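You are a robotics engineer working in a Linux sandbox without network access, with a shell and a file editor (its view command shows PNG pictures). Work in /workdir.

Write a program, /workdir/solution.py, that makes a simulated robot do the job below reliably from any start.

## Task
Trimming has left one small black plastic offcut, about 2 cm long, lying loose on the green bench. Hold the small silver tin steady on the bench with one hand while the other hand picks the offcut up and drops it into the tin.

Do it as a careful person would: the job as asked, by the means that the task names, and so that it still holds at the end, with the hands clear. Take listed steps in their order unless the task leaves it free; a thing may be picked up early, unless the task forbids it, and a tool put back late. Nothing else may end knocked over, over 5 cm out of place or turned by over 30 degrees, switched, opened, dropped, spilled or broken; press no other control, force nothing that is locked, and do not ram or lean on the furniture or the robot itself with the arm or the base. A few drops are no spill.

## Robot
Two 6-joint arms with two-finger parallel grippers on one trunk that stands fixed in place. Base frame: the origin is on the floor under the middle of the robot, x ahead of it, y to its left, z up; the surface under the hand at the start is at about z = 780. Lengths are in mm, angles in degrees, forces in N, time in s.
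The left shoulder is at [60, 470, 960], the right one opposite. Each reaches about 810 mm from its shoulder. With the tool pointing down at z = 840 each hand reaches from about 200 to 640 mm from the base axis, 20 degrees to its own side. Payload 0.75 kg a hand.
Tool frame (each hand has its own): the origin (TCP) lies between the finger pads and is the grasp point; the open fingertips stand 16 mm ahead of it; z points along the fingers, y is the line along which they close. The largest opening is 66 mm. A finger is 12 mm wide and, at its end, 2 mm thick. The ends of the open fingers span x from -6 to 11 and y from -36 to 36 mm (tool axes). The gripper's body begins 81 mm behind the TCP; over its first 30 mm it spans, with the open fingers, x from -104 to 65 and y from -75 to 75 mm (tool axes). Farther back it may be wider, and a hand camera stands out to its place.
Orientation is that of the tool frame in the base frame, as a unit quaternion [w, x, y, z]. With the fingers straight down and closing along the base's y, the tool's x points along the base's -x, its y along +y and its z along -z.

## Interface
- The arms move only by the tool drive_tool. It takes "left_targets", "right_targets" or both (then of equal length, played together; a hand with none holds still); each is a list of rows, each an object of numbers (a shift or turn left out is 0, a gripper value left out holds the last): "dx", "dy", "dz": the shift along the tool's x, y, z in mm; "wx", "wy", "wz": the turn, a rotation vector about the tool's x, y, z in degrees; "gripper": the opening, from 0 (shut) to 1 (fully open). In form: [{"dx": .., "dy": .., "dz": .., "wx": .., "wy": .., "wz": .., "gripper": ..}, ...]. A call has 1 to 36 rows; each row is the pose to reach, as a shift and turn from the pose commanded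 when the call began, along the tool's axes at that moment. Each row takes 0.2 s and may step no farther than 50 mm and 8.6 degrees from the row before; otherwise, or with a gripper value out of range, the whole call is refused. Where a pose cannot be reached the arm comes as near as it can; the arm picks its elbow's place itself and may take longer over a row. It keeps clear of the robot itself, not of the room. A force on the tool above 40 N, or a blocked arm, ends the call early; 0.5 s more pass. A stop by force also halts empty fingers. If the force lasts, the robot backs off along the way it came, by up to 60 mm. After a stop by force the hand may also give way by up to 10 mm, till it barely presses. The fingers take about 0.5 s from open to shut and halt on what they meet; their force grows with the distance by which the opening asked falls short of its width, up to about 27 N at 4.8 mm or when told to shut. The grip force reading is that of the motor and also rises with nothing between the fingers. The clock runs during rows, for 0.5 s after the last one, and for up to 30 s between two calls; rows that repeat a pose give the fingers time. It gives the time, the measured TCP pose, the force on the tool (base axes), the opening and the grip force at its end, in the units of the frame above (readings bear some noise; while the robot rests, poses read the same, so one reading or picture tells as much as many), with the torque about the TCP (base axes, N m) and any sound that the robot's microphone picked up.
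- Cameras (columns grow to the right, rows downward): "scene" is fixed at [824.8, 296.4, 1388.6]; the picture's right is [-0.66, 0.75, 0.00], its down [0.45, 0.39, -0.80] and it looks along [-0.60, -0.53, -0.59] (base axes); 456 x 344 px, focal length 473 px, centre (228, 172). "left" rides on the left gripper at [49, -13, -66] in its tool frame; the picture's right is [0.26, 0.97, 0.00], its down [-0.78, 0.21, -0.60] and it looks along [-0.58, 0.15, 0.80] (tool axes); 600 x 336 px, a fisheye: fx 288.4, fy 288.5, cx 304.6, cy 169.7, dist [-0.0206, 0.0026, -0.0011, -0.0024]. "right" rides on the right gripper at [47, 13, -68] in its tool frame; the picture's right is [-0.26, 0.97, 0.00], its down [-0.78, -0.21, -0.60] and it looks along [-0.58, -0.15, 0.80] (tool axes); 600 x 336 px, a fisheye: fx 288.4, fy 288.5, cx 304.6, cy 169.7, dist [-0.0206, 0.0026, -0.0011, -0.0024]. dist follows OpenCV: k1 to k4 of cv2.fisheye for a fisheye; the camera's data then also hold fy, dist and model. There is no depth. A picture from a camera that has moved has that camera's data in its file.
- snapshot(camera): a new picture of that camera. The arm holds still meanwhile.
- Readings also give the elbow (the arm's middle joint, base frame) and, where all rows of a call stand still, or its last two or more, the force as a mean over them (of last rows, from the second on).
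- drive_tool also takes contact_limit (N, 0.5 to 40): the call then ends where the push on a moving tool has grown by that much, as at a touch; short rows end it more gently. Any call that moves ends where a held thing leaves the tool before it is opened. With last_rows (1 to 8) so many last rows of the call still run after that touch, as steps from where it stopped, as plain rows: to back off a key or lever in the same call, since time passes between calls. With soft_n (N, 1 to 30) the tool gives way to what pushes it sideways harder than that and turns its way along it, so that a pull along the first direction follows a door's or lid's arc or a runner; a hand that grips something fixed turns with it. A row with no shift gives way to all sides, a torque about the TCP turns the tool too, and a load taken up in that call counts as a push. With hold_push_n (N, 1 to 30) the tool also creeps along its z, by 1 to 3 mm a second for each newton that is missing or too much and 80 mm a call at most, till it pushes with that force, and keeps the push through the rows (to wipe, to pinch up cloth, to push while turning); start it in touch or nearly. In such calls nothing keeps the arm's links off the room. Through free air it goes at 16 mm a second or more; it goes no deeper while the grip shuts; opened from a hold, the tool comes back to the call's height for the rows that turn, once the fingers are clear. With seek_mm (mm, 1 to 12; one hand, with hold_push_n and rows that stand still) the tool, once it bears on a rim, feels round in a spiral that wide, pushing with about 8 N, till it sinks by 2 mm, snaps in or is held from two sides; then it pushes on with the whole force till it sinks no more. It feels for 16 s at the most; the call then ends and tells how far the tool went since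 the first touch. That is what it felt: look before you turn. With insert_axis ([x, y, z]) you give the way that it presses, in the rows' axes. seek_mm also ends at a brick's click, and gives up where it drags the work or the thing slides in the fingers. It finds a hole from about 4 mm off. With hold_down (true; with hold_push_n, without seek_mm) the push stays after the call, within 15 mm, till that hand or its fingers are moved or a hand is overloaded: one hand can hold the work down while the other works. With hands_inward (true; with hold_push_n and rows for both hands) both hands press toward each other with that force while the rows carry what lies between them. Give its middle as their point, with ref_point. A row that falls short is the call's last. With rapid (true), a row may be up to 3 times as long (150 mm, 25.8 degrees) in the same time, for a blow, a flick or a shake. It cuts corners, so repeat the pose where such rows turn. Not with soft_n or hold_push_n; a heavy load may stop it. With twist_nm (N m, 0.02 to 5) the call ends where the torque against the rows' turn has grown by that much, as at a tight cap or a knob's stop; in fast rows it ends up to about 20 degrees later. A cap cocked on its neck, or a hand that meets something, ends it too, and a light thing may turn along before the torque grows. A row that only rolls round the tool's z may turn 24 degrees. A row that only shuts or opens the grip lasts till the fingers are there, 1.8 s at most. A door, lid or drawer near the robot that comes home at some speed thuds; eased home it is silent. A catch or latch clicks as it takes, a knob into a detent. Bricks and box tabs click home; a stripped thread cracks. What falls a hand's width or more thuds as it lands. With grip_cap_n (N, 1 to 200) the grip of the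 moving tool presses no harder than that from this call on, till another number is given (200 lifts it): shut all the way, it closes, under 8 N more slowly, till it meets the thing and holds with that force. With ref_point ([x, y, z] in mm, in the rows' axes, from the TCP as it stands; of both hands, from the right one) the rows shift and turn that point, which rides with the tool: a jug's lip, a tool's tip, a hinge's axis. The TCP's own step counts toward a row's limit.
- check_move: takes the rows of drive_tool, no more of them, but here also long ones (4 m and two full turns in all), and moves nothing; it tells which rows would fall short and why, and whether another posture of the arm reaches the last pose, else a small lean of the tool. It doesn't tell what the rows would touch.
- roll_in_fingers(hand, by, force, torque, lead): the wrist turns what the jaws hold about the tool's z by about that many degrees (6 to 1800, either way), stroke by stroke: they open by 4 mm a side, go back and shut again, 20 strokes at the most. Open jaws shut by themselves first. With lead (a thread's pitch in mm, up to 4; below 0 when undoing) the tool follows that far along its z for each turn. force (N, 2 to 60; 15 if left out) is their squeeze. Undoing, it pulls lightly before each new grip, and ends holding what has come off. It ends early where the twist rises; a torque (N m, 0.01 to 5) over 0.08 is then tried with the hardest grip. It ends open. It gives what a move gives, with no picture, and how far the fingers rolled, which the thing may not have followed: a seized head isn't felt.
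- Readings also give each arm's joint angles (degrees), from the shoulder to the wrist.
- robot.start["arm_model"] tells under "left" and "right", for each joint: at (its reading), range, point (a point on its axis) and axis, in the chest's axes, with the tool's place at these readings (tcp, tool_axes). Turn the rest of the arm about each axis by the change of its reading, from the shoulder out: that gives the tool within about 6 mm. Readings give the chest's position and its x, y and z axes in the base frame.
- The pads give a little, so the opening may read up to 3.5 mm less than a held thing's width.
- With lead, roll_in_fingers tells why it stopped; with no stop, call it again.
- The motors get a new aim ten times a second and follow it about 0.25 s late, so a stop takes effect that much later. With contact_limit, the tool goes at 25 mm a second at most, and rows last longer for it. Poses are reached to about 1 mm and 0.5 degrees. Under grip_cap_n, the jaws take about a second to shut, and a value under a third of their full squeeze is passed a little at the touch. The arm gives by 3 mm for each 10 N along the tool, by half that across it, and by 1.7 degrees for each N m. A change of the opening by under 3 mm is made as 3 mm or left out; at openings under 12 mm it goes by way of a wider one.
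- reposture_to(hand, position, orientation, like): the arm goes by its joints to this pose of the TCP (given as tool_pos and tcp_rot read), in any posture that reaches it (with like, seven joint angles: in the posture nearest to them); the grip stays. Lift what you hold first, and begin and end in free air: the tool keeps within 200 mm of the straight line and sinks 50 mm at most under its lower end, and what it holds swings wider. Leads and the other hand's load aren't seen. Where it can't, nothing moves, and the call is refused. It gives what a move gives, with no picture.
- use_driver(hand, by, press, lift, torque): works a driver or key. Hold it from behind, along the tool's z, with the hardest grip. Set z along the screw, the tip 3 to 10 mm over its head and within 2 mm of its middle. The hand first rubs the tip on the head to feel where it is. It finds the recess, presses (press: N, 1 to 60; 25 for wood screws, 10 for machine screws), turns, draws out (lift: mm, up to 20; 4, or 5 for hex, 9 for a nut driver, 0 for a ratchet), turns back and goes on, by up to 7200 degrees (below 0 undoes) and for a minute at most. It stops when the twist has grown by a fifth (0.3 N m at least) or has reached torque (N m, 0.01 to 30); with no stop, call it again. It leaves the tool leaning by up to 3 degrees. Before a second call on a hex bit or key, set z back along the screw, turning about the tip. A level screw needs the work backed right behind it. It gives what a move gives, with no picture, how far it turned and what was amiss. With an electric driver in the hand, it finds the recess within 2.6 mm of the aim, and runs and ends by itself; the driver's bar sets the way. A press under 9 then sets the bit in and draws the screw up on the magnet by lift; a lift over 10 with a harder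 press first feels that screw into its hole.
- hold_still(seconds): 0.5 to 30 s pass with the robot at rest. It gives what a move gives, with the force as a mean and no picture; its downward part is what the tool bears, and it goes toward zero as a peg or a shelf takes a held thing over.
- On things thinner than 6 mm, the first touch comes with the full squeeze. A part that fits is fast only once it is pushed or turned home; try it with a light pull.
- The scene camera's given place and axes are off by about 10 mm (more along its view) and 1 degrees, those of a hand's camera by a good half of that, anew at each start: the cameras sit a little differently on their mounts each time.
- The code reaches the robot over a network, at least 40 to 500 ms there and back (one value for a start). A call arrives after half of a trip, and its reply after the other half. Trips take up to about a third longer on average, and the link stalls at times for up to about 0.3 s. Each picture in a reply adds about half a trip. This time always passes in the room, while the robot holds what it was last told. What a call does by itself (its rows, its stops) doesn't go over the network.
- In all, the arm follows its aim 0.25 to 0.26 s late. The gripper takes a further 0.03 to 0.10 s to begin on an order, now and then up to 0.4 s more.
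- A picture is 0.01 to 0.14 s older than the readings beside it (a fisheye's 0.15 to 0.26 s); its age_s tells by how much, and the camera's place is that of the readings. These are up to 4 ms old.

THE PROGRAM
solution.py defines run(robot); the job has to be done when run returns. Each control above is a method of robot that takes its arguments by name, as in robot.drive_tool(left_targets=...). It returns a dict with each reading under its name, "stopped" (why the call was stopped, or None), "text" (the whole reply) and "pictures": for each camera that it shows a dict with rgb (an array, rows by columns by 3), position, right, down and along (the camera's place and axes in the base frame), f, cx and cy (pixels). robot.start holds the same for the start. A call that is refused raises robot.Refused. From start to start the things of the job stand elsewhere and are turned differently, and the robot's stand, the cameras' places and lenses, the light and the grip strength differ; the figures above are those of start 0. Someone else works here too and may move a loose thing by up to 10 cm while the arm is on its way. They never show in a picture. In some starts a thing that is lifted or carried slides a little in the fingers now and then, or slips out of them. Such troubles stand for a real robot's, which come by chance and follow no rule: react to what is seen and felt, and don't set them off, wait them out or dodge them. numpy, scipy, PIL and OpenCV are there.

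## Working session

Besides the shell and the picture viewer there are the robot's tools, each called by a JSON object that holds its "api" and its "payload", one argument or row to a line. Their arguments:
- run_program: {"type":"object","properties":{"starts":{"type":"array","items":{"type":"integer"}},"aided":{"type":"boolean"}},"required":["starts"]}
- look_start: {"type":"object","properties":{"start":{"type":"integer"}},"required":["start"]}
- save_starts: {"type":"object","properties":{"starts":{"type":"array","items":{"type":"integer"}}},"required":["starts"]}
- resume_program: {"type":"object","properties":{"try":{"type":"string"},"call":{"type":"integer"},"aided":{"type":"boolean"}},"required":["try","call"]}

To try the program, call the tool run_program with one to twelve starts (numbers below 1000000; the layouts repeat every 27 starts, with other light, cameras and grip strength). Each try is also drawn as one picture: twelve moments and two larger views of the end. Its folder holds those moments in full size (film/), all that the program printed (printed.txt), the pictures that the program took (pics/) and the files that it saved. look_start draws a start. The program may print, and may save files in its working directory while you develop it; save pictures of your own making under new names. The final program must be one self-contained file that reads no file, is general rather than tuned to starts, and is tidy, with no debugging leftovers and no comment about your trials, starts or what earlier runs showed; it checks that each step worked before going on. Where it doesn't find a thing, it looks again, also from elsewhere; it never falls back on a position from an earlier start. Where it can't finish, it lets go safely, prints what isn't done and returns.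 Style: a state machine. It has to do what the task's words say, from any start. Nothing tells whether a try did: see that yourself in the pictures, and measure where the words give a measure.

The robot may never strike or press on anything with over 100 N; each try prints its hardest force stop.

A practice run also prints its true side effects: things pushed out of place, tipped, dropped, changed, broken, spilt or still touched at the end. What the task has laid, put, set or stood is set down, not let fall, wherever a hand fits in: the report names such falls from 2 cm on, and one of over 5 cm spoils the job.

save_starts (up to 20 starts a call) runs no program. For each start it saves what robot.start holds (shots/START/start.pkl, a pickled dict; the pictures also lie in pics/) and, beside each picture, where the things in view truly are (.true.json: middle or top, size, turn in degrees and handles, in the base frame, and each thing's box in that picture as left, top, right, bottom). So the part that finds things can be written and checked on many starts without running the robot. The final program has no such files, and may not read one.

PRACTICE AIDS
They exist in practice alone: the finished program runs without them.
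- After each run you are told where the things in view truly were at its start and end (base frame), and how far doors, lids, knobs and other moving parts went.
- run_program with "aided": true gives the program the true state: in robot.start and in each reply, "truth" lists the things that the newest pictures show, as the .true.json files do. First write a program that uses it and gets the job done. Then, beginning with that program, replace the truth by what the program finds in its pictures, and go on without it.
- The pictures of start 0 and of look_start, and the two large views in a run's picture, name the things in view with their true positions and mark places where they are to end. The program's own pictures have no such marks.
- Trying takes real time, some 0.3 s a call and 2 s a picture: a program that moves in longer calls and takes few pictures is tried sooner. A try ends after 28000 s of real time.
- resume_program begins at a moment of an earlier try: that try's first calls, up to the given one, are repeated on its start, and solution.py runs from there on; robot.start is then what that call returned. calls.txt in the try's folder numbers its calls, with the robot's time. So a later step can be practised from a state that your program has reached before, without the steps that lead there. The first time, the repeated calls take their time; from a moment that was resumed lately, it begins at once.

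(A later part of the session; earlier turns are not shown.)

{"api": "run_program", "payload": {
  "starts": [552,553,554,555,556,557,558,559,560,561,562,563]
}}

```text
start 552: the program ran to its end; ended at 117 s after 61 calls; force stops 0; side effects: none; picture: runs/023_start552/film.png
truly, at the start (base frame, mm): offcut tin middle [409.0, -39.0, 797.0], turned -145.0 degrees; plastic offcut middle [291.0, -218.0, 783.0], turned 68.0 degrees; black nipper handle middle [606.0, -8.0, 785.0], turned to 20.0 degrees (shut 0.0, open 20.0); sprue nippers middle [613.0, -49.0, 785.0], turned 6.0 degrees; plastic frame middle [605.0, -193.0, 798.0], turned -94.0 degrees
truly, at the end (base frame, mm): offcut tin middle [357.0, -2.0, 797.0], turned -144.0 degrees; plastic offcut middle [351.0, -24.0, 787.0], turned 37.0 degrees; plastic frame middle [605.0, -193.0, 798.0], turned -94.0 degrees
truly, parts that move: black nipper handle turns from 0 (shut) to 20 (open) degrees: 20 at the start, 20 to 20 on the way, 20 at the end; top drawer slides from 0 (shut) to 380 (open) mm: 0 at the start, 0 to 0 on the way, 0 at the end; middle drawer slides from 0 (shut) to 380 (open) mm: 0 at the start, 0 to 0 on the way, 0 at the end
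hold_tin: the tin is no longer where it was
Done: the offcut is in the tin.

start 553: the program ran to its end; ended at 159 s after 66 calls; force stops 0; side effects: none; picture: runs/023_start553/film.png
truly, at the start (base frame, mm): offcut tin middle [310.0, 24.0, 797.0], turned -180.0 degrees; plastic offcut middle [388.0, -39.0, 783.0], turned 145.0 degrees; black nipper handle middle [465.0, 143.0, 785.0], turned to 20.0 degrees (shut 0.0, open 20.0); sprue nippers middle [472.0, 101.0, 785.0], turned 6.0 degrees; plastic frame middle [605.0, -193.0, 798.0], turned -94.0 degrees
truly, at the end (base frame, mm): offcut tin middle [312.0, -47.0, 797.0], turned -179.0 degrees; plastic offcut middle [306.0, -61.0, 787.0], turned -23.0 degrees; black nipper handle middle [465.0, 143.0, 785.0], turned to 20.0 degrees (shut 0.0, open 20.0); sprue nippers middle [472.0, 101.0, 785.0], turned 6.0 degrees
truly, parts that move: black nipper handle turns from 0 (shut) to 20 (open) degrees: 20 at the start, 20 to 20 on the way, 20 at the end
hold_tin: the tin is no longer where it was
Done: the offcut is in the tin.

start 554: the program ran to its end; ended at 101 s after 49 calls; force stops 0; side effects: none; picture: runs/023_start554/film.png
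truly, at the start (base frame, mm): offcut tin middle [443.0, 58.0, 797.0], turned -92.0 degrees; plastic offcut middle [431.0, -182.0, 783.0], turned -84.0 degrees; plastic frame middle [655.0, -193.0, 798.0], turned -94.0 degrees; sprue nippers middle [663.0, 70.0, 785.0], turned 6.0 degrees
truly, at the end (base frame, mm): offcut tin middle [443.0, 57.0, 797.0], turned -92.0 degrees; plastic offcut middle [426.0, 44.0, 787.0], turned -94.0 degrees
truly, parts that move: black nipper handle turns from 0 (shut) to 20 (open) degrees: 20 at the start, 20 to 20 on the way, 20 at the end
Done: the offcut is in the tin.

start 555: the program ran to its end; ended at 99 s after 50 calls; force stops 0; side effects: none; picture: runs/023_start555/film.png
truly, at the start (base frame, mm): offcut tin middle [376.0, -43.0, 797.0], turned 102.0 degrees; plastic offcut middle [443.0, -165.0, 783.0], turned 80.0 degrees
truly, at the end (base frame, mm): offcut tin middle [377.0, -44.0, 797.0], turned 103.0 degrees; plastic offcut middle [391.0, -44.0, 787.0], turned 136.0 degrees
truly, parts that move: black nipper handle turns from 0 (shut) to 20 (open) degrees: 20 at the start, 20 to 20 on the way, 20 at the end; top drawer slides from 0 (shut) to 380 (open) mm: 0 at the start, 0 to 0 on the way, 0 at the end; gauge switch slides from 0 (shut) to 18 (open) mm: 0 at the start, 0 to 0 on the way, 0 at the end
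Done: the offcut is in the tin.

start 556: the program ran to its end; ended at 104 s after 51 calls; force stops 0; side effects: none; picture: runs/023_start556/film.png
truly, at the start (base frame, mm): offcut tin middle [447.0, 79.0, 797.0], turned -96.0 degrees; plastic offcut middle [466.0, -316.0, 783.0], turned 124.0 degrees; black nipper handle middle [606.0, 54.0, 785.0], turned to 20.0 degrees (shut 0.0, open 20.0); sprue nippers middle [613.0, 12.0, 785.0], turned 6.0 degrees
truly, at the end (base frame, mm): offcut tin middle [447.0, 79.0, 797.0], turned -95.0 degrees; plastic offcut middle [462.0, 66.0, 787.0], turned -95.0 degrees
truly, parts that move: black nipper handle turns from 0 (shut) to 20 (open) degrees: 20 at the start, 20 to 20 on the way, 20 at the end; gauge switch slides from 0 (shut) to 18 (open) mm: 0 at the start, 0 to 0 on the way, 0 at the end
Done: the offcut is in the tin.

start 557: the program ran to its end; ended at 102 s after 50 calls; force stops 0; side effects: none; picture: runs/023_start557/film.png
truly, at the start (base frame, mm): offcut tin middle [313.0, 148.0, 797.0], turned -137.0 degrees; plastic offcut middle [325.0, 22.0, 783.0], turned -9.0 degrees; sprue nippers middle [511.0, 101.0, 785.0], turned 6.0 degrees; black nipper handle middle [504.0, 143.0, 785.0], turned to 20.0 degrees (shut 0.0, open 20.0); plastic frame middle [555.0, -193.0, 798.0], turned -94.0 degrees
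truly, at the end (base frame, mm): offcut tin middle [312.0, 149.0, 797.0], turned -136.0 degrees; plastic offcut middle [311.0, 125.0, 787.0], turned 43.0 degrees; black nipper handle middle [504.0, 143.0, 785.0], turned to 20.0 degrees (shut 0.0, open 20.0); plastic frame middle [555.0, -193.0, 798.0], turned -94.0 degrees; sprue nippers middle [511.0, 101.0, 785.0], turned 6.0 degrees; top drawer middle [376.0, -525.0, 650.0], slid to 0.0 (shut 0.0, open 380.0)
truly, parts that move: black nipper handle turns from 0 (shut) to 20 (open) degrees: 20 at the start, 20 to 20 on the way, 20 at the end; top drawer slides from 0 (shut) to 380 (open) mm: 0 at the start, 0 to 0 on the way, 0 at the end
Done: the offcut is in the tin.

start 558: the program ran to its end; ended at 96 s after 46 calls; force stops 0; side effects: none; picture: runs/023_start558/film.png
truly, at the start (base frame, mm): offcut tin middle [324.0, 84.0, 797.0], turned 121.0 degrees; plastic offcut middle [425.0, -204.0, 783.0], turned -63.0 degrees; black nipper handle middle [509.0, 143.0, 785.0], turned to 20.0 degrees (shut 0.0, open 20.0); sprue nippers middle [516.0, 102.0, 785.0], turned 6.0 degrees
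truly, at the end (base frame, mm): offcut tin middle [324.0, 83.0, 797.0], turned 121.0 degrees; plastic offcut middle [319.0, 62.0, 787.0], turned -89.0 degrees; black nipper handle middle [509.0, 143.0, 785.0], turned to 20.0 degrees (shut 0.0, open 20.0); sprue nippers middle [516.0, 102.0, 785.0], turned 6.0 degrees
truly, parts that move: black nipper handle turns from 0 (shut) to 20 (open) degrees: 20 at the start, 20 to 20 on the way, 20 at the end; top drawer slides from 0 (shut) to 380 (open) mm: 0 at the start, 0 to 0 on the way, 0 at the end
Done: the offcut is in the tin.

start 559: the program ran to its end; ended at 125 s after 67 calls; force stops 0; side effects: none; picture: runs/023_start559/film.png
truly, at the start (base frame, mm): offcut tin middle [400.0, 74.0, 797.0], turned 60.0 degrees; plastic offcut middle [368.0, -260.0, 783.0], turned -9.0 degrees; plastic frame middle [605.0, -193.0, 798.0], turned -94.0 degrees; sprue nippers middle [613.0, -35.0, 785.0], turned 6.0 degrees; black nipper handle middle [606.0, 7.0, 785.0], turned to 20.0 degrees (shut 0.0, open 20.0)
truly, at the end (base frame, mm): offcut tin middle [477.0, 115.0, 797.0], turned 62.0 degrees; plastic offcut middle [470.0, 98.0, 787.0], turned 64.0 degrees; plastic frame middle [605.0, -193.0, 798.0], turned -94.0 degrees
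truly, parts that move: black nipper handle turns from 0 (shut) to 20 (open) degrees: 20 at the start, 20 to 20 on the way, 20 at the end; top drawer slides from 0 (shut) to 380 (open) mm: 0 at the start, 0 to 0 on the way, 0 at the end; gauge switch slides from 0 (shut) to 18 (open) mm: 0 at the start, 0 to 0 on the way, 0 at the end
hold_tin: the tin is no longer where it was
Done: the offcut is in the tin.

start 560: the program ran to its end; ended at 90 s after 46 calls; force stops 0; side effects: none; picture: runs/023_start560/film.png
truly, at the start (base frame, mm): offcut tin middle [532.0, 148.0, 797.0], turned 26.0 degrees; plastic offcut middle [336.0, 47.0, 783.0], turned 157.0 degrees; plastic frame middle [605.0, -193.0, 798.0], turned -94.0 degrees
truly, at the end (base frame, mm): offcut tin middle [533.0, 147.0, 797.0], turned 26.0 degrees; plastic offcut middle [533.0, 113.0, 787.0], turned 51.0 degrees; black nipper handle middle [606.0, 302.0, 785.0], turned to 20.0 degrees (shut 0.0, open 20.0); sprue nippers middle [613.0, 261.0, 785.0], turned 6.0 degrees; plastic frame middle [605.0, -193.0, 798.0], turned -94.0 degrees
truly, parts that move: black nipper handle turns from 0 (shut) to 20 (open) degrees: 20 at the start, 20 to 20 on the way, 20 at the end
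Done: the offcut is in the tin.

start 561: the program ran to its end; ended at 129 s after 68 calls; force stops 0; side effects: none; picture: runs/023_start561/film.png
truly, at the start (base frame, mm): offcut tin middle [390.0, -49.0, 797.0], turned -5.0 degrees; plastic offcut middle [324.0, -202.0, 783.0], turned -137.0 degrees; plastic frame middle [605.0, -243.0, 798.0], turned -94.0 degrees; black nipper handle middle [606.0, 9.0, 785.0], turned to 20.0 degrees (shut 0.0, open 20.0); sprue nippers middle [613.0, -33.0, 785.0], turned 6.0 degrees
truly, at the end (base frame, mm): offcut tin middle [434.0, 19.0, 797.0], turned -5.0 degrees; plastic offcut middle [434.0, 23.0, 787.0], turned -97.0 degrees; plastic frame middle [605.0, -243.0, 798.0], turned -94.0 degrees
truly, parts that move: black nipper handle turns from 0 (shut) to 20 (open) degrees: 20 at the start, 20 to 20 on the way, 20 at the end; top drawer slides from 0 (shut) to 380 (open) mm: 0 at the start, 0 to 0 on the way, 0 at the end
hold_tin: the tin is no longer where it was
Done: the offcut is in the tin.

start 562: the program ran to its end; ended at 105 s after 46 calls; force stops 0; side effects: none; picture: runs/023_start562/film.png
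truly, at the start (base frame, mm): offcut tin middle [365.0, 110.0, 797.0], turned -153.0 degrees; plastic offcut middle [392.0, -90.0, 783.0], turned 119.0 degrees; black nipper handle middle [528.0, 93.0, 785.0], turned to 20.0 degrees (shut 0.0, open 20.0); sprue nippers middle [535.0, 51.0, 785.0], turned 6.0 degrees
truly, at the end (base frame, mm): offcut tin middle [365.0, 110.0, 797.0], turned -152.0 degrees; plastic offcut middle [360.0, 89.0, 787.0], turned 56.0 degrees; black nipper handle middle [528.0, 93.0, 785.0], turned to 20.0 degrees (shut 0.0, open 20.0)
truly, parts that move: black nipper handle turns from 0 (shut) to 20 (open) degrees: 20 at the start, 20 to 20 on the way, 20 at the end
Done: the offcut is in the tin.

start 563: the program ran to its end; ended at 121 s after 60 calls; force stops 0; side effects: none; picture: runs/023_start563/film.png
truly, at the start (base frame, mm): offcut tin middle [343.0, 23.0, 797.0], turned -142.0 degrees; plastic offcut middle [489.0, -60.0, 783.0], turned -80.0 degrees; plastic frame middle [605.0, -143.0, 798.0], turned -94.0 degrees; sprue nippers middle [613.0, 112.0, 785.0], turned 6.0 degrees; black nipper handle middle [606.0, 153.0, 785.0], turned to 20.0 degrees (shut 0.0, open 20.0)
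truly, at the end (base frame, mm): offcut tin middle [353.0, -41.0, 797.0], turned -144.0 degrees; plastic offcut middle [369.0, -63.0, 787.0], turned -58.0 degrees; top drawer middle [426.0, -475.0, 650.0], slid to 0.0 (shut 0.0, open 380.0)
truly, parts that move: black nipper handle turns from 0 (shut) to 20 (open) degrees: 20 at the start, 20 to 20 on the way, 20 at the end; top drawer slides from 0 (shut) to 380 (open) mm: 0 at the start, 0 to 0 on the way, 0 at the end; gauge switch slides from 0 (shut) to 18 (open) mm: 0 at the start, 0 to 0 on the way, 0 at the end
hold_tin: the tin is no longer where it was
Done: the offcut is in the tin.
```

{"api": "run_program", "payload": {
  "starts": [564,565,566,9001,23456,71234,150007,333333,480211,612345,777001,905118]
}}

```text
start 564: the program ran to its end; ended at 115 s after 61 calls; force stops 0; side effects: none; picture: runs/024_start564/film.png
truly, at the start (base frame, mm): offcut tin middle [316.0, 72.0, 797.0], turned -170.0 degrees; plastic offcut middle [337.0, -196.0, 783.0], turned -89.0 degrees; black nipper handle middle [464.0, 143.0, 785.0], turned to 20.0 degrees (shut 0.0, open 20.0); sprue nippers middle [471.0, 101.0, 785.0], turned 6.0 degrees; plastic frame middle [605.0, -193.0, 798.0], turned -94.0 degrees
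truly, at the end (base frame, mm): offcut tin middle [343.0, -2.0, 797.0], turned -171.0 degrees; plastic offcut middle [333.0, -30.0, 787.0], turned -86.0 degrees; black nipper handle middle [464.0, 143.0, 785.0], turned to 20.0 degrees (shut 0.0, open 20.0); sprue nippers middle [471.0, 101.0, 785.0], turned 6.0 degrees; plastic frame middle [605.0, -193.0, 798.0], turned -94.0 degrees
truly, parts that move: black nipper handle turns from 0 (shut) to 20 (open) degrees: 20 at the start, 20 to 20 on the way, 20 at the end; top drawer slides from 0 (shut) to 380 (open) mm: 0 at the start, 0 to 0 on the way, 0 at the end
hold_tin: the tin is no longer under the fingers
Done: the offcut is in the tin.

start 565: the program ran to its end; ended at 99 s after 49 calls; force stops 0; side effects: none; picture: runs/024_start565/film.png
truly, at the start (base frame, mm): offcut tin middle [360.0, 13.0, 797.0], turned 57.0 degrees; plastic offcut middle [418.0, -158.0, 783.0], turned 109.0 degrees; black nipper handle middle [656.0, 65.0, 785.0], turned to 20.0 degrees (shut 0.0, open 20.0); sprue nippers middle [663.0, 23.0, 785.0], turned 6.0 degrees
truly, at the end (base frame, mm): offcut tin middle [361.0, 11.0, 797.0], turned 57.0 degrees; plastic offcut middle [374.0, 3.0, 787.0], turned 116.0 degrees
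truly, parts that move: black nipper handle turns from 0 (shut) to 20 (open) degrees: 20 at the start, 20 to 20 on the way, 20 at the end; top drawer slides from 0 (shut) to 380 (open) mm: 0 at the start, 0 to 0 on the way, 0 at the end
Done: the offcut is in the tin.

start 566: the program ran to its end; ended at 112 s after 61 calls; force stops 0; side effects: none; picture: runs/024_start566/film.png
truly, at the start (base frame, mm): offcut tin middle [479.0, 36.0, 797.0], turned 137.0 degrees; plastic offcut middle [407.0, -201.0, 783.0], turned 104.0 degrees; plastic frame middle [605.0, -193.0, 798.0], turned -94.0 degrees; sprue nippers middle [675.0, 101.0, 785.0], turned 6.0 degrees; black nipper handle middle [668.0, 143.0, 785.0], turned to 20.0 degrees (shut 0.0, open 20.0)
truly, at the end (base frame, mm): offcut tin middle [427.0, 1.0, 797.0], turned 136.0 degrees; plastic offcut middle [402.0, -21.0, 787.0], turned 76.0 degrees
truly, parts that move: black nipper handle turns from 0 (shut) to 20 (open) degrees: 20 at the start, 20 to 20 on the way, 20 at the end; gauge switch slides from 0 (shut) to 18 (open) mm: 0 at the start, 0 to 0 on the way, 0 at the end; top drawer slides from 0 (shut) to 380 (open) mm: 0 at the start, 0 to 0 on the way, 0 at the end
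hold_tin: the tin is no longer where it was
Done: the offcut is in the tin.

start 9001: the program ran to its end; ended at 107 s after 54 calls; force stops 0; side effects: none; picture: runs/024_start9001/film.png
truly, at the start (base frame, mm): offcut tin middle [369.0, -125.0, 797.0], turned -14.0 degrees; plastic offcut middle [371.0, -237.0, 783.0], turned -168.0 degrees; sprue nippers middle [613.0, 7.0, 785.0], turned 6.0 degrees; black nipper handle middle [606.0, 48.0, 785.0], turned to 20.0 degrees (shut 0.0, open 20.0); plastic frame middle [605.0, -193.0, 798.0], turned -94.0 degrees; blue wiping cloth middle [615.0, -570.0, 783.0], its own corners [[551.0, -513.0, 781.0], [550.0, -519.0, 783.0], [553.0, -519.0, 784.0], [556.0, -514.0, 786.0]], 27% lying open
truly, at the end (base frame, mm): offcut tin middle [369.0, -125.0, 797.0], turned -15.0 degrees; plastic offcut middle [381.0, -145.0, 787.0], turned -7.0 degrees
truly, parts that move: black nipper handle turns from 0 (shut) to 20 (open) degrees: 20 at the start, 20 to 20 on the way, 20 at the end; top drawer slides from 0 (shut) to 380 (open) mm: 0 at the start, 0 to 0 on the way, 0 at the end; gauge switch slides from 0 (shut) to 18 (open) mm: 0 at the start, 0 to 0 on the way, 0 at the end
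Done: the offcut is in the tin.

start 23456: the program ran to its end; ended at 150 s after 66 calls; force stops 0; side effects: none; picture: runs/024_start23456/film.png
truly, at the start (base frame, mm): offcut tin middle [532.0, 148.0, 797.0], turned 26.0 degrees; plastic offcut middle [336.0, 47.0, 783.0], turned 157.0 degrees; black nipper handle middle [606.0, 302.0, 785.0], turned to 20.0 degrees (shut 0.0, open 20.0); sprue nippers middle [613.0, 260.0, 785.0], turned 6.0 degrees; plastic frame middle [605.0, -193.0, 798.0], turned -94.0 degrees
truly, at the end (base frame, mm): offcut tin middle [582.0, 123.0, 797.0], turned 26.0 degrees; plastic offcut middle [583.0, 97.0, 787.0], turned 62.0 degrees; black nipper handle middle [606.0, 302.0, 785.0], turned to 20.0 degrees (shut 0.0, open 20.0); sprue nippers middle [613.0, 260.0, 785.0], turned 6.0 degrees; plastic frame middle [605.0, -193.0, 798.0], turned -94.0 degrees
truly, parts that move: black nipper handle turns from 0 (shut) to 20 (open) degrees: 20 at the start, 20 to 20 on the way, 20 at the end
hold_tin: the tin is no longer where it was
Done: the offcut is in the tin.

start 71234: the program ran to its end; ended at 136 s after 68 calls; force stops 0; side effects: none; picture: runs/024_start71234/film.png
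truly, at the start (base frame, mm): offcut tin middle [352.0, -12.0, 797.0], turned 174.0 degrees; plastic offcut middle [543.0, -308.0, 783.0], turned -178.0 degrees; black nipper handle middle [656.0, 49.0, 785.0], turned to 20.0 degrees (shut 0.0, open 20.0); sprue nippers middle [663.0, 8.0, 785.0], turned 6.0 degrees
truly, at the end (base frame, mm): offcut tin middle [369.0, -65.0, 797.0], turned 175.0 degrees; plastic offcut middle [346.0, -79.0, 787.0], turned -160.0 degrees
truly, parts that move: black nipper handle turns from 0 (shut) to 20 (open) degrees: 20 at the start, 20 to 20 on the way, 20 at the end; top drawer slides from 0 (shut) to 380 (open) mm: 0 at the start, 0 to 0 on the way, 0 at the end; gauge switch slides from 0 (shut) to 18 (open) mm: 0 at the start, 0 to 0 on the way, 0 at the end
hold_tin: the tin is no longer where it was
Done: the offcut is in the tin.

start 150007: the program ran to its end; ended at 99 s after 46 calls; force stops 0; side effects: none; picture: runs/024_start150007/film.png
truly, at the start (base frame, mm): offcut tin middle [365.0, 110.0, 797.0], turned -153.0 degrees; plastic offcut middle [393.0, -90.0, 783.0], turned 119.0 degrees; black nipper handle middle [528.0, 93.0, 785.0], turned to 20.0 degrees (shut 0.0, open 20.0); sprue nippers middle [535.0, 52.0, 785.0], turned 6.0 degrees; plastic frame middle [655.0, -243.0, 798.0], turned -94.0 degrees
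truly, at the end (base frame, mm): offcut tin middle [365.0, 110.0, 797.0], turned -153.0 degrees; plastic offcut middle [358.0, 89.0, 787.0], turned 58.0 degrees; black nipper handle middle [528.0, 93.0, 785.0], turned to 20.0 degrees (shut 0.0, open 20.0)
truly, parts that move: black nipper handle turns from 0 (shut) to 20 (open) degrees: 20 at the start, 20 to 20 on the way, 20 at the end
Done: the offcut is in the tin.

start 333333: the program ran to its end; ended at 98 s after 46 calls; force stops 0; side effects: none; picture: runs/024_start333333/film.png
truly, at the start (base frame, mm): offcut tin middle [324.0, 84.0, 797.0], turned 121.0 degrees; plastic offcut middle [425.0, -204.0, 783.0], turned -63.0 degrees; sprue nippers middle [516.0, 102.0, 785.0], turned 6.0 degrees; black nipper handle middle [509.0, 143.0, 785.0], turned to 20.0 degrees (shut 0.0, open 20.0); plastic frame middle [605.0, -193.0, 798.0], turned -94.0 degrees
truly, at the end (base frame, mm): offcut tin middle [324.0, 84.0, 797.0], turned 121.0 degrees; plastic offcut middle [320.0, 64.0, 787.0], turned -86.0 degrees; black nipper handle middle [509.0, 143.0, 785.0], turned to 20.0 degrees (shut 0.0, open 20.0); sprue nippers middle [516.0, 102.0, 785.0], turned 6.0 degrees
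truly, parts that move: black nipper handle turns from 0 (shut) to 20 (open) degrees: 20 at the start, 20 to 20 on the way, 20 at the end; top drawer slides from 0 (shut) to 380 (open) mm: 0 at the start, 0 to 0 on the way, 0 at the end
Done: the offcut is in the tin.

start 480211: the program ran to its end; ended at 98 s after 49 calls; force stops 0; side effects: none; picture: runs/024_start480211/film.png
truly, at the start (base frame, mm): offcut tin middle [447.0, 79.0, 797.0], turned -96.0 degrees; plastic offcut middle [466.0, -316.0, 783.0], turned 124.0 degrees; black nipper handle middle [606.0, 54.0, 785.0], turned to 20.0 degrees (shut 0.0, open 20.0); sprue nippers middle [613.0, 13.0, 785.0], turned 6.0 degrees; plastic frame middle [605.0, -193.0, 798.0], turned -94.0 degrees
truly, at the end (base frame, mm): offcut tin middle [446.0, 79.0, 797.0], turned -96.0 degrees; plastic offcut middle [430.0, 67.0, 787.0], turned -127.0 degrees; plastic frame middle [605.0, -193.0, 798.0], turned -94.0 degrees
truly, parts that move: black nipper handle turns from 0 (shut) to 20 (open) degrees: 20 at the start, 20 to 20 on the way, 20 at the end; gauge switch slides from 0 (shut) to 18 (open) mm: 0 at the start, 0 to 0 on the way, 0 at the end
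Done: the offcut is in the tin.

start 612345: the program ran to its end; ended at 129 s after 63 calls; force stops 0; side effects: none; picture: runs/024_start612345/film.png
truly, at the start (base frame, mm): offcut tin middle [409.0, -39.0, 797.0], turned -145.0 degrees; plastic offcut middle [291.0, -218.0, 783.0], turned 68.0 degrees; black nipper handle middle [606.0, -8.0, 785.0], turned to 20.0 degrees (shut 0.0, open 20.0); sprue nippers middle [613.0, -50.0, 785.0], turned 6.0 degrees; plastic frame middle [605.0, -193.0, 798.0], turned -94.0 degrees
truly, at the end (base frame, mm): offcut tin middle [452.0, -7.0, 797.0], turned -145.0 degrees; plastic offcut middle [448.0, -32.0, 787.0], turned 35.0 degrees
truly, parts that move: black nipper handle turns from 0 (shut) to 20 (open) degrees: 20 at the start, 20 to 20 on the way, 20 at the end; gauge arm turns from 0 (shut) to 108 (open) degrees: 108 at the start, 108 to 108 on the way, 108 at the end; gauge switch slides from 0 (shut) to 18 (open) mm: 0 at the start, 0 to 0 on the way, 0 at the end; top drawer slides from 0 (shut) to 380 (open) mm: 0 at the start, 0 to 0 on the way, 0 at the end
hold_tin: the tin is no longer where it was
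Done: the offcut is in the tin.

start 777001: the program ran to its end; ended at 119 s after 63 calls; force stops 0; side effects: none; picture: runs/024_start777001/film.png
truly, at the start (base frame, mm): offcut tin middle [365.0, 110.0, 797.0], turned -153.0 degrees; plastic offcut middle [393.0, -90.0, 783.0], turned 119.0 degrees; black nipper handle middle [528.0, 93.0, 785.0], turned to 20.0 degrees (shut 0.0, open 20.0); sprue nippers middle [535.0, 52.0, 785.0], turned 6.0 degrees; plastic frame middle [655.0, -243.0, 798.0], turned -94.0 degrees
truly, at the end (base frame, mm): offcut tin middle [404.0, 190.0, 797.0], turned -152.0 degrees; plastic offcut middle [411.0, 179.0, 787.0], turned 57.0 degrees; black nipper handle middle [528.0, 93.0, 785.0], turned to 20.0 degrees (shut 0.0, open 20.0)
truly, parts that move: black nipper handle turns from 0 (shut) to 20 (open) degrees: 20 at the start, 20 to 20 on the way, 20 at the end
hold_tin: the tin is no longer where it was
Done: the offcut is in the tin.

start 905118: the program ran to its end; ended at 89 s after 49 calls; force stops 0; side effects: none; picture: runs/024_start905118/film.png
truly, at the start (base frame, mm): offcut tin middle [316.0, 72.0, 797.0], turned -170.0 degrees; plastic offcut middle [337.0, -196.0, 783.0], turned -89.0 degrees; black nipper handle middle [464.0, 143.0, 785.0], turned to 20.0 degrees (shut 0.0, open 20.0); sprue nippers middle [471.0, 101.0, 785.0], turned 6.0 degrees; plastic frame middle [605.0, -193.0, 798.0], turned -94.0 degrees
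truly, at the end (base frame, mm): offcut tin middle [316.0, 72.0, 797.0], turned -169.0 degrees; plastic offcut middle [305.0, 42.0, 787.0], turned -84.0 degrees; black nipper handle middle [464.0, 143.0, 785.0], turned to 20.0 degrees (shut 0.0, open 20.0); sprue nippers middle [471.0, 101.0, 785.0], turned 6.0 degrees; plastic frame middle [605.0, -193.0, 798.0], turned -94.0 degrees
truly, parts that move: black nipper handle turns from 0 (shut) to 20 (open) degrees: 20 at the start, 20 to 20 on the way, 20 at the end; top drawer slides from 0 (shut) to 380 (open) mm: 0 at the start, 0 to 0 on the way, 0 at the end
Done: the offcut is in the tin.
```

View /workdir/runs/023_start553/film.png

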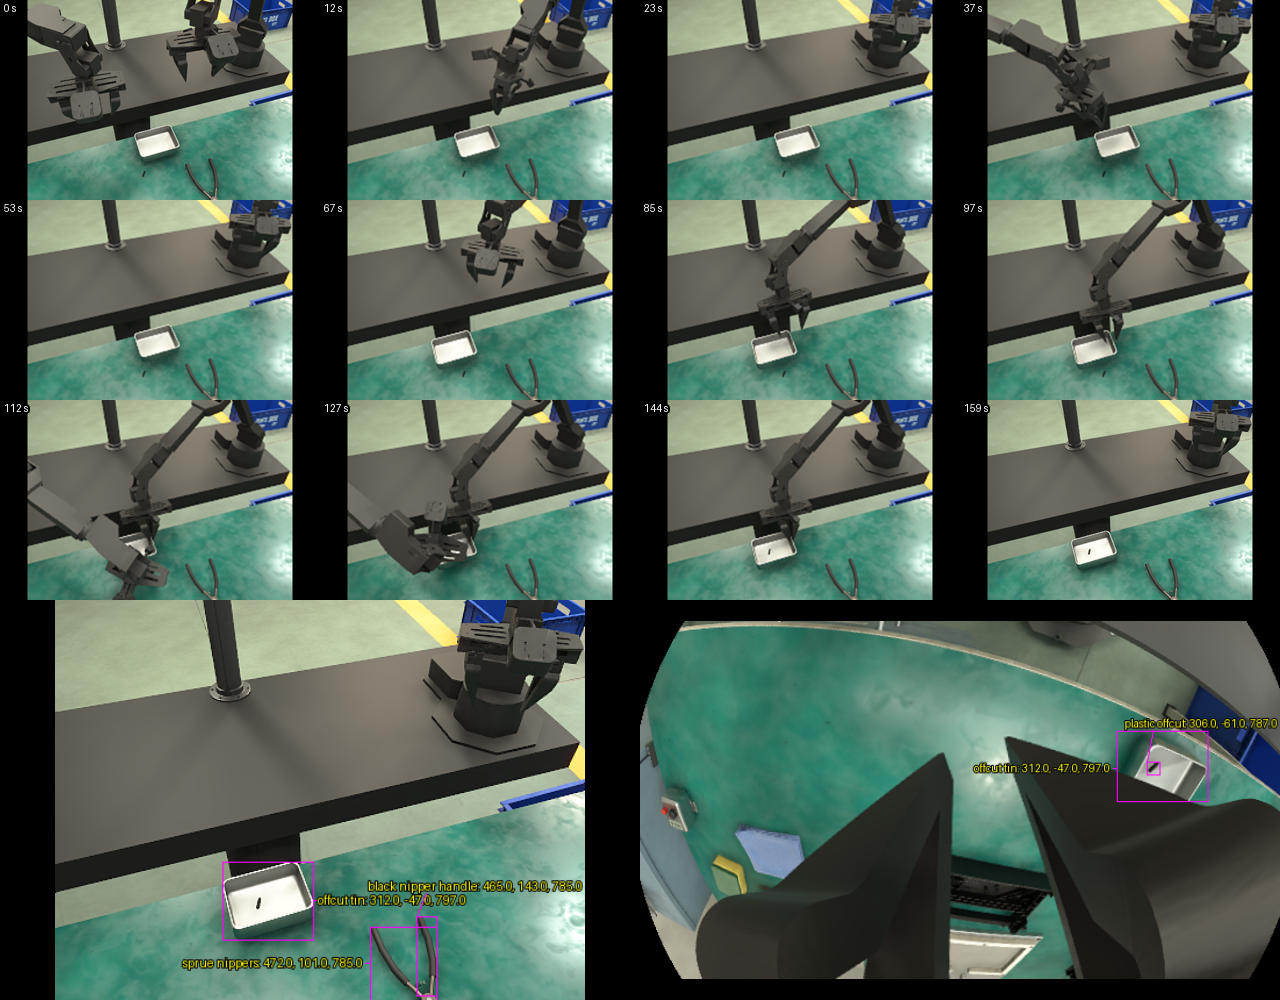

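```bash
cd /workdir && for d in runs/02[2-4]_*; do cmp -s $d/solution.py solution.py || echo "differs $d"; done; ls -d runs/02[2-4]_* | wc -l; cat runs/02[2-4]_*/printed.txt | sort | uniq -c; grep -n -i "pickle\|truth\|debug\|inject\|\.json\|imwrite" solution.py; head -14 solution.py
```

```text
36
     36 Done: the offcut is in the tin.
      2 hold_tin: the tin is no longer under the fingers
     14 hold_tin: the tin is no longer where it was
"""Hold the tin with one hand while the other picks the offcut up and drops it in.

One hand pinches a wall of the tin and leans away from it. The other takes the
offcut off the bench with its fingertips and lets it go just over the tin's
floor. Which hand does what, and in which pose, is planned from the pictures.
A tin that only one hand can reach is first slid nearer, and slid back after.

The job needs about 2 mm of accuracy, so the robot first measures itself: each
hand camera's place from the fingers in its pictures, and each arm's joint
zeros from how the tin's rim looks. Moves make up for the joints' friction.

Lengths are in mm, angles in degrees, places in the base frame.
"""
from collections import namedtuple
```

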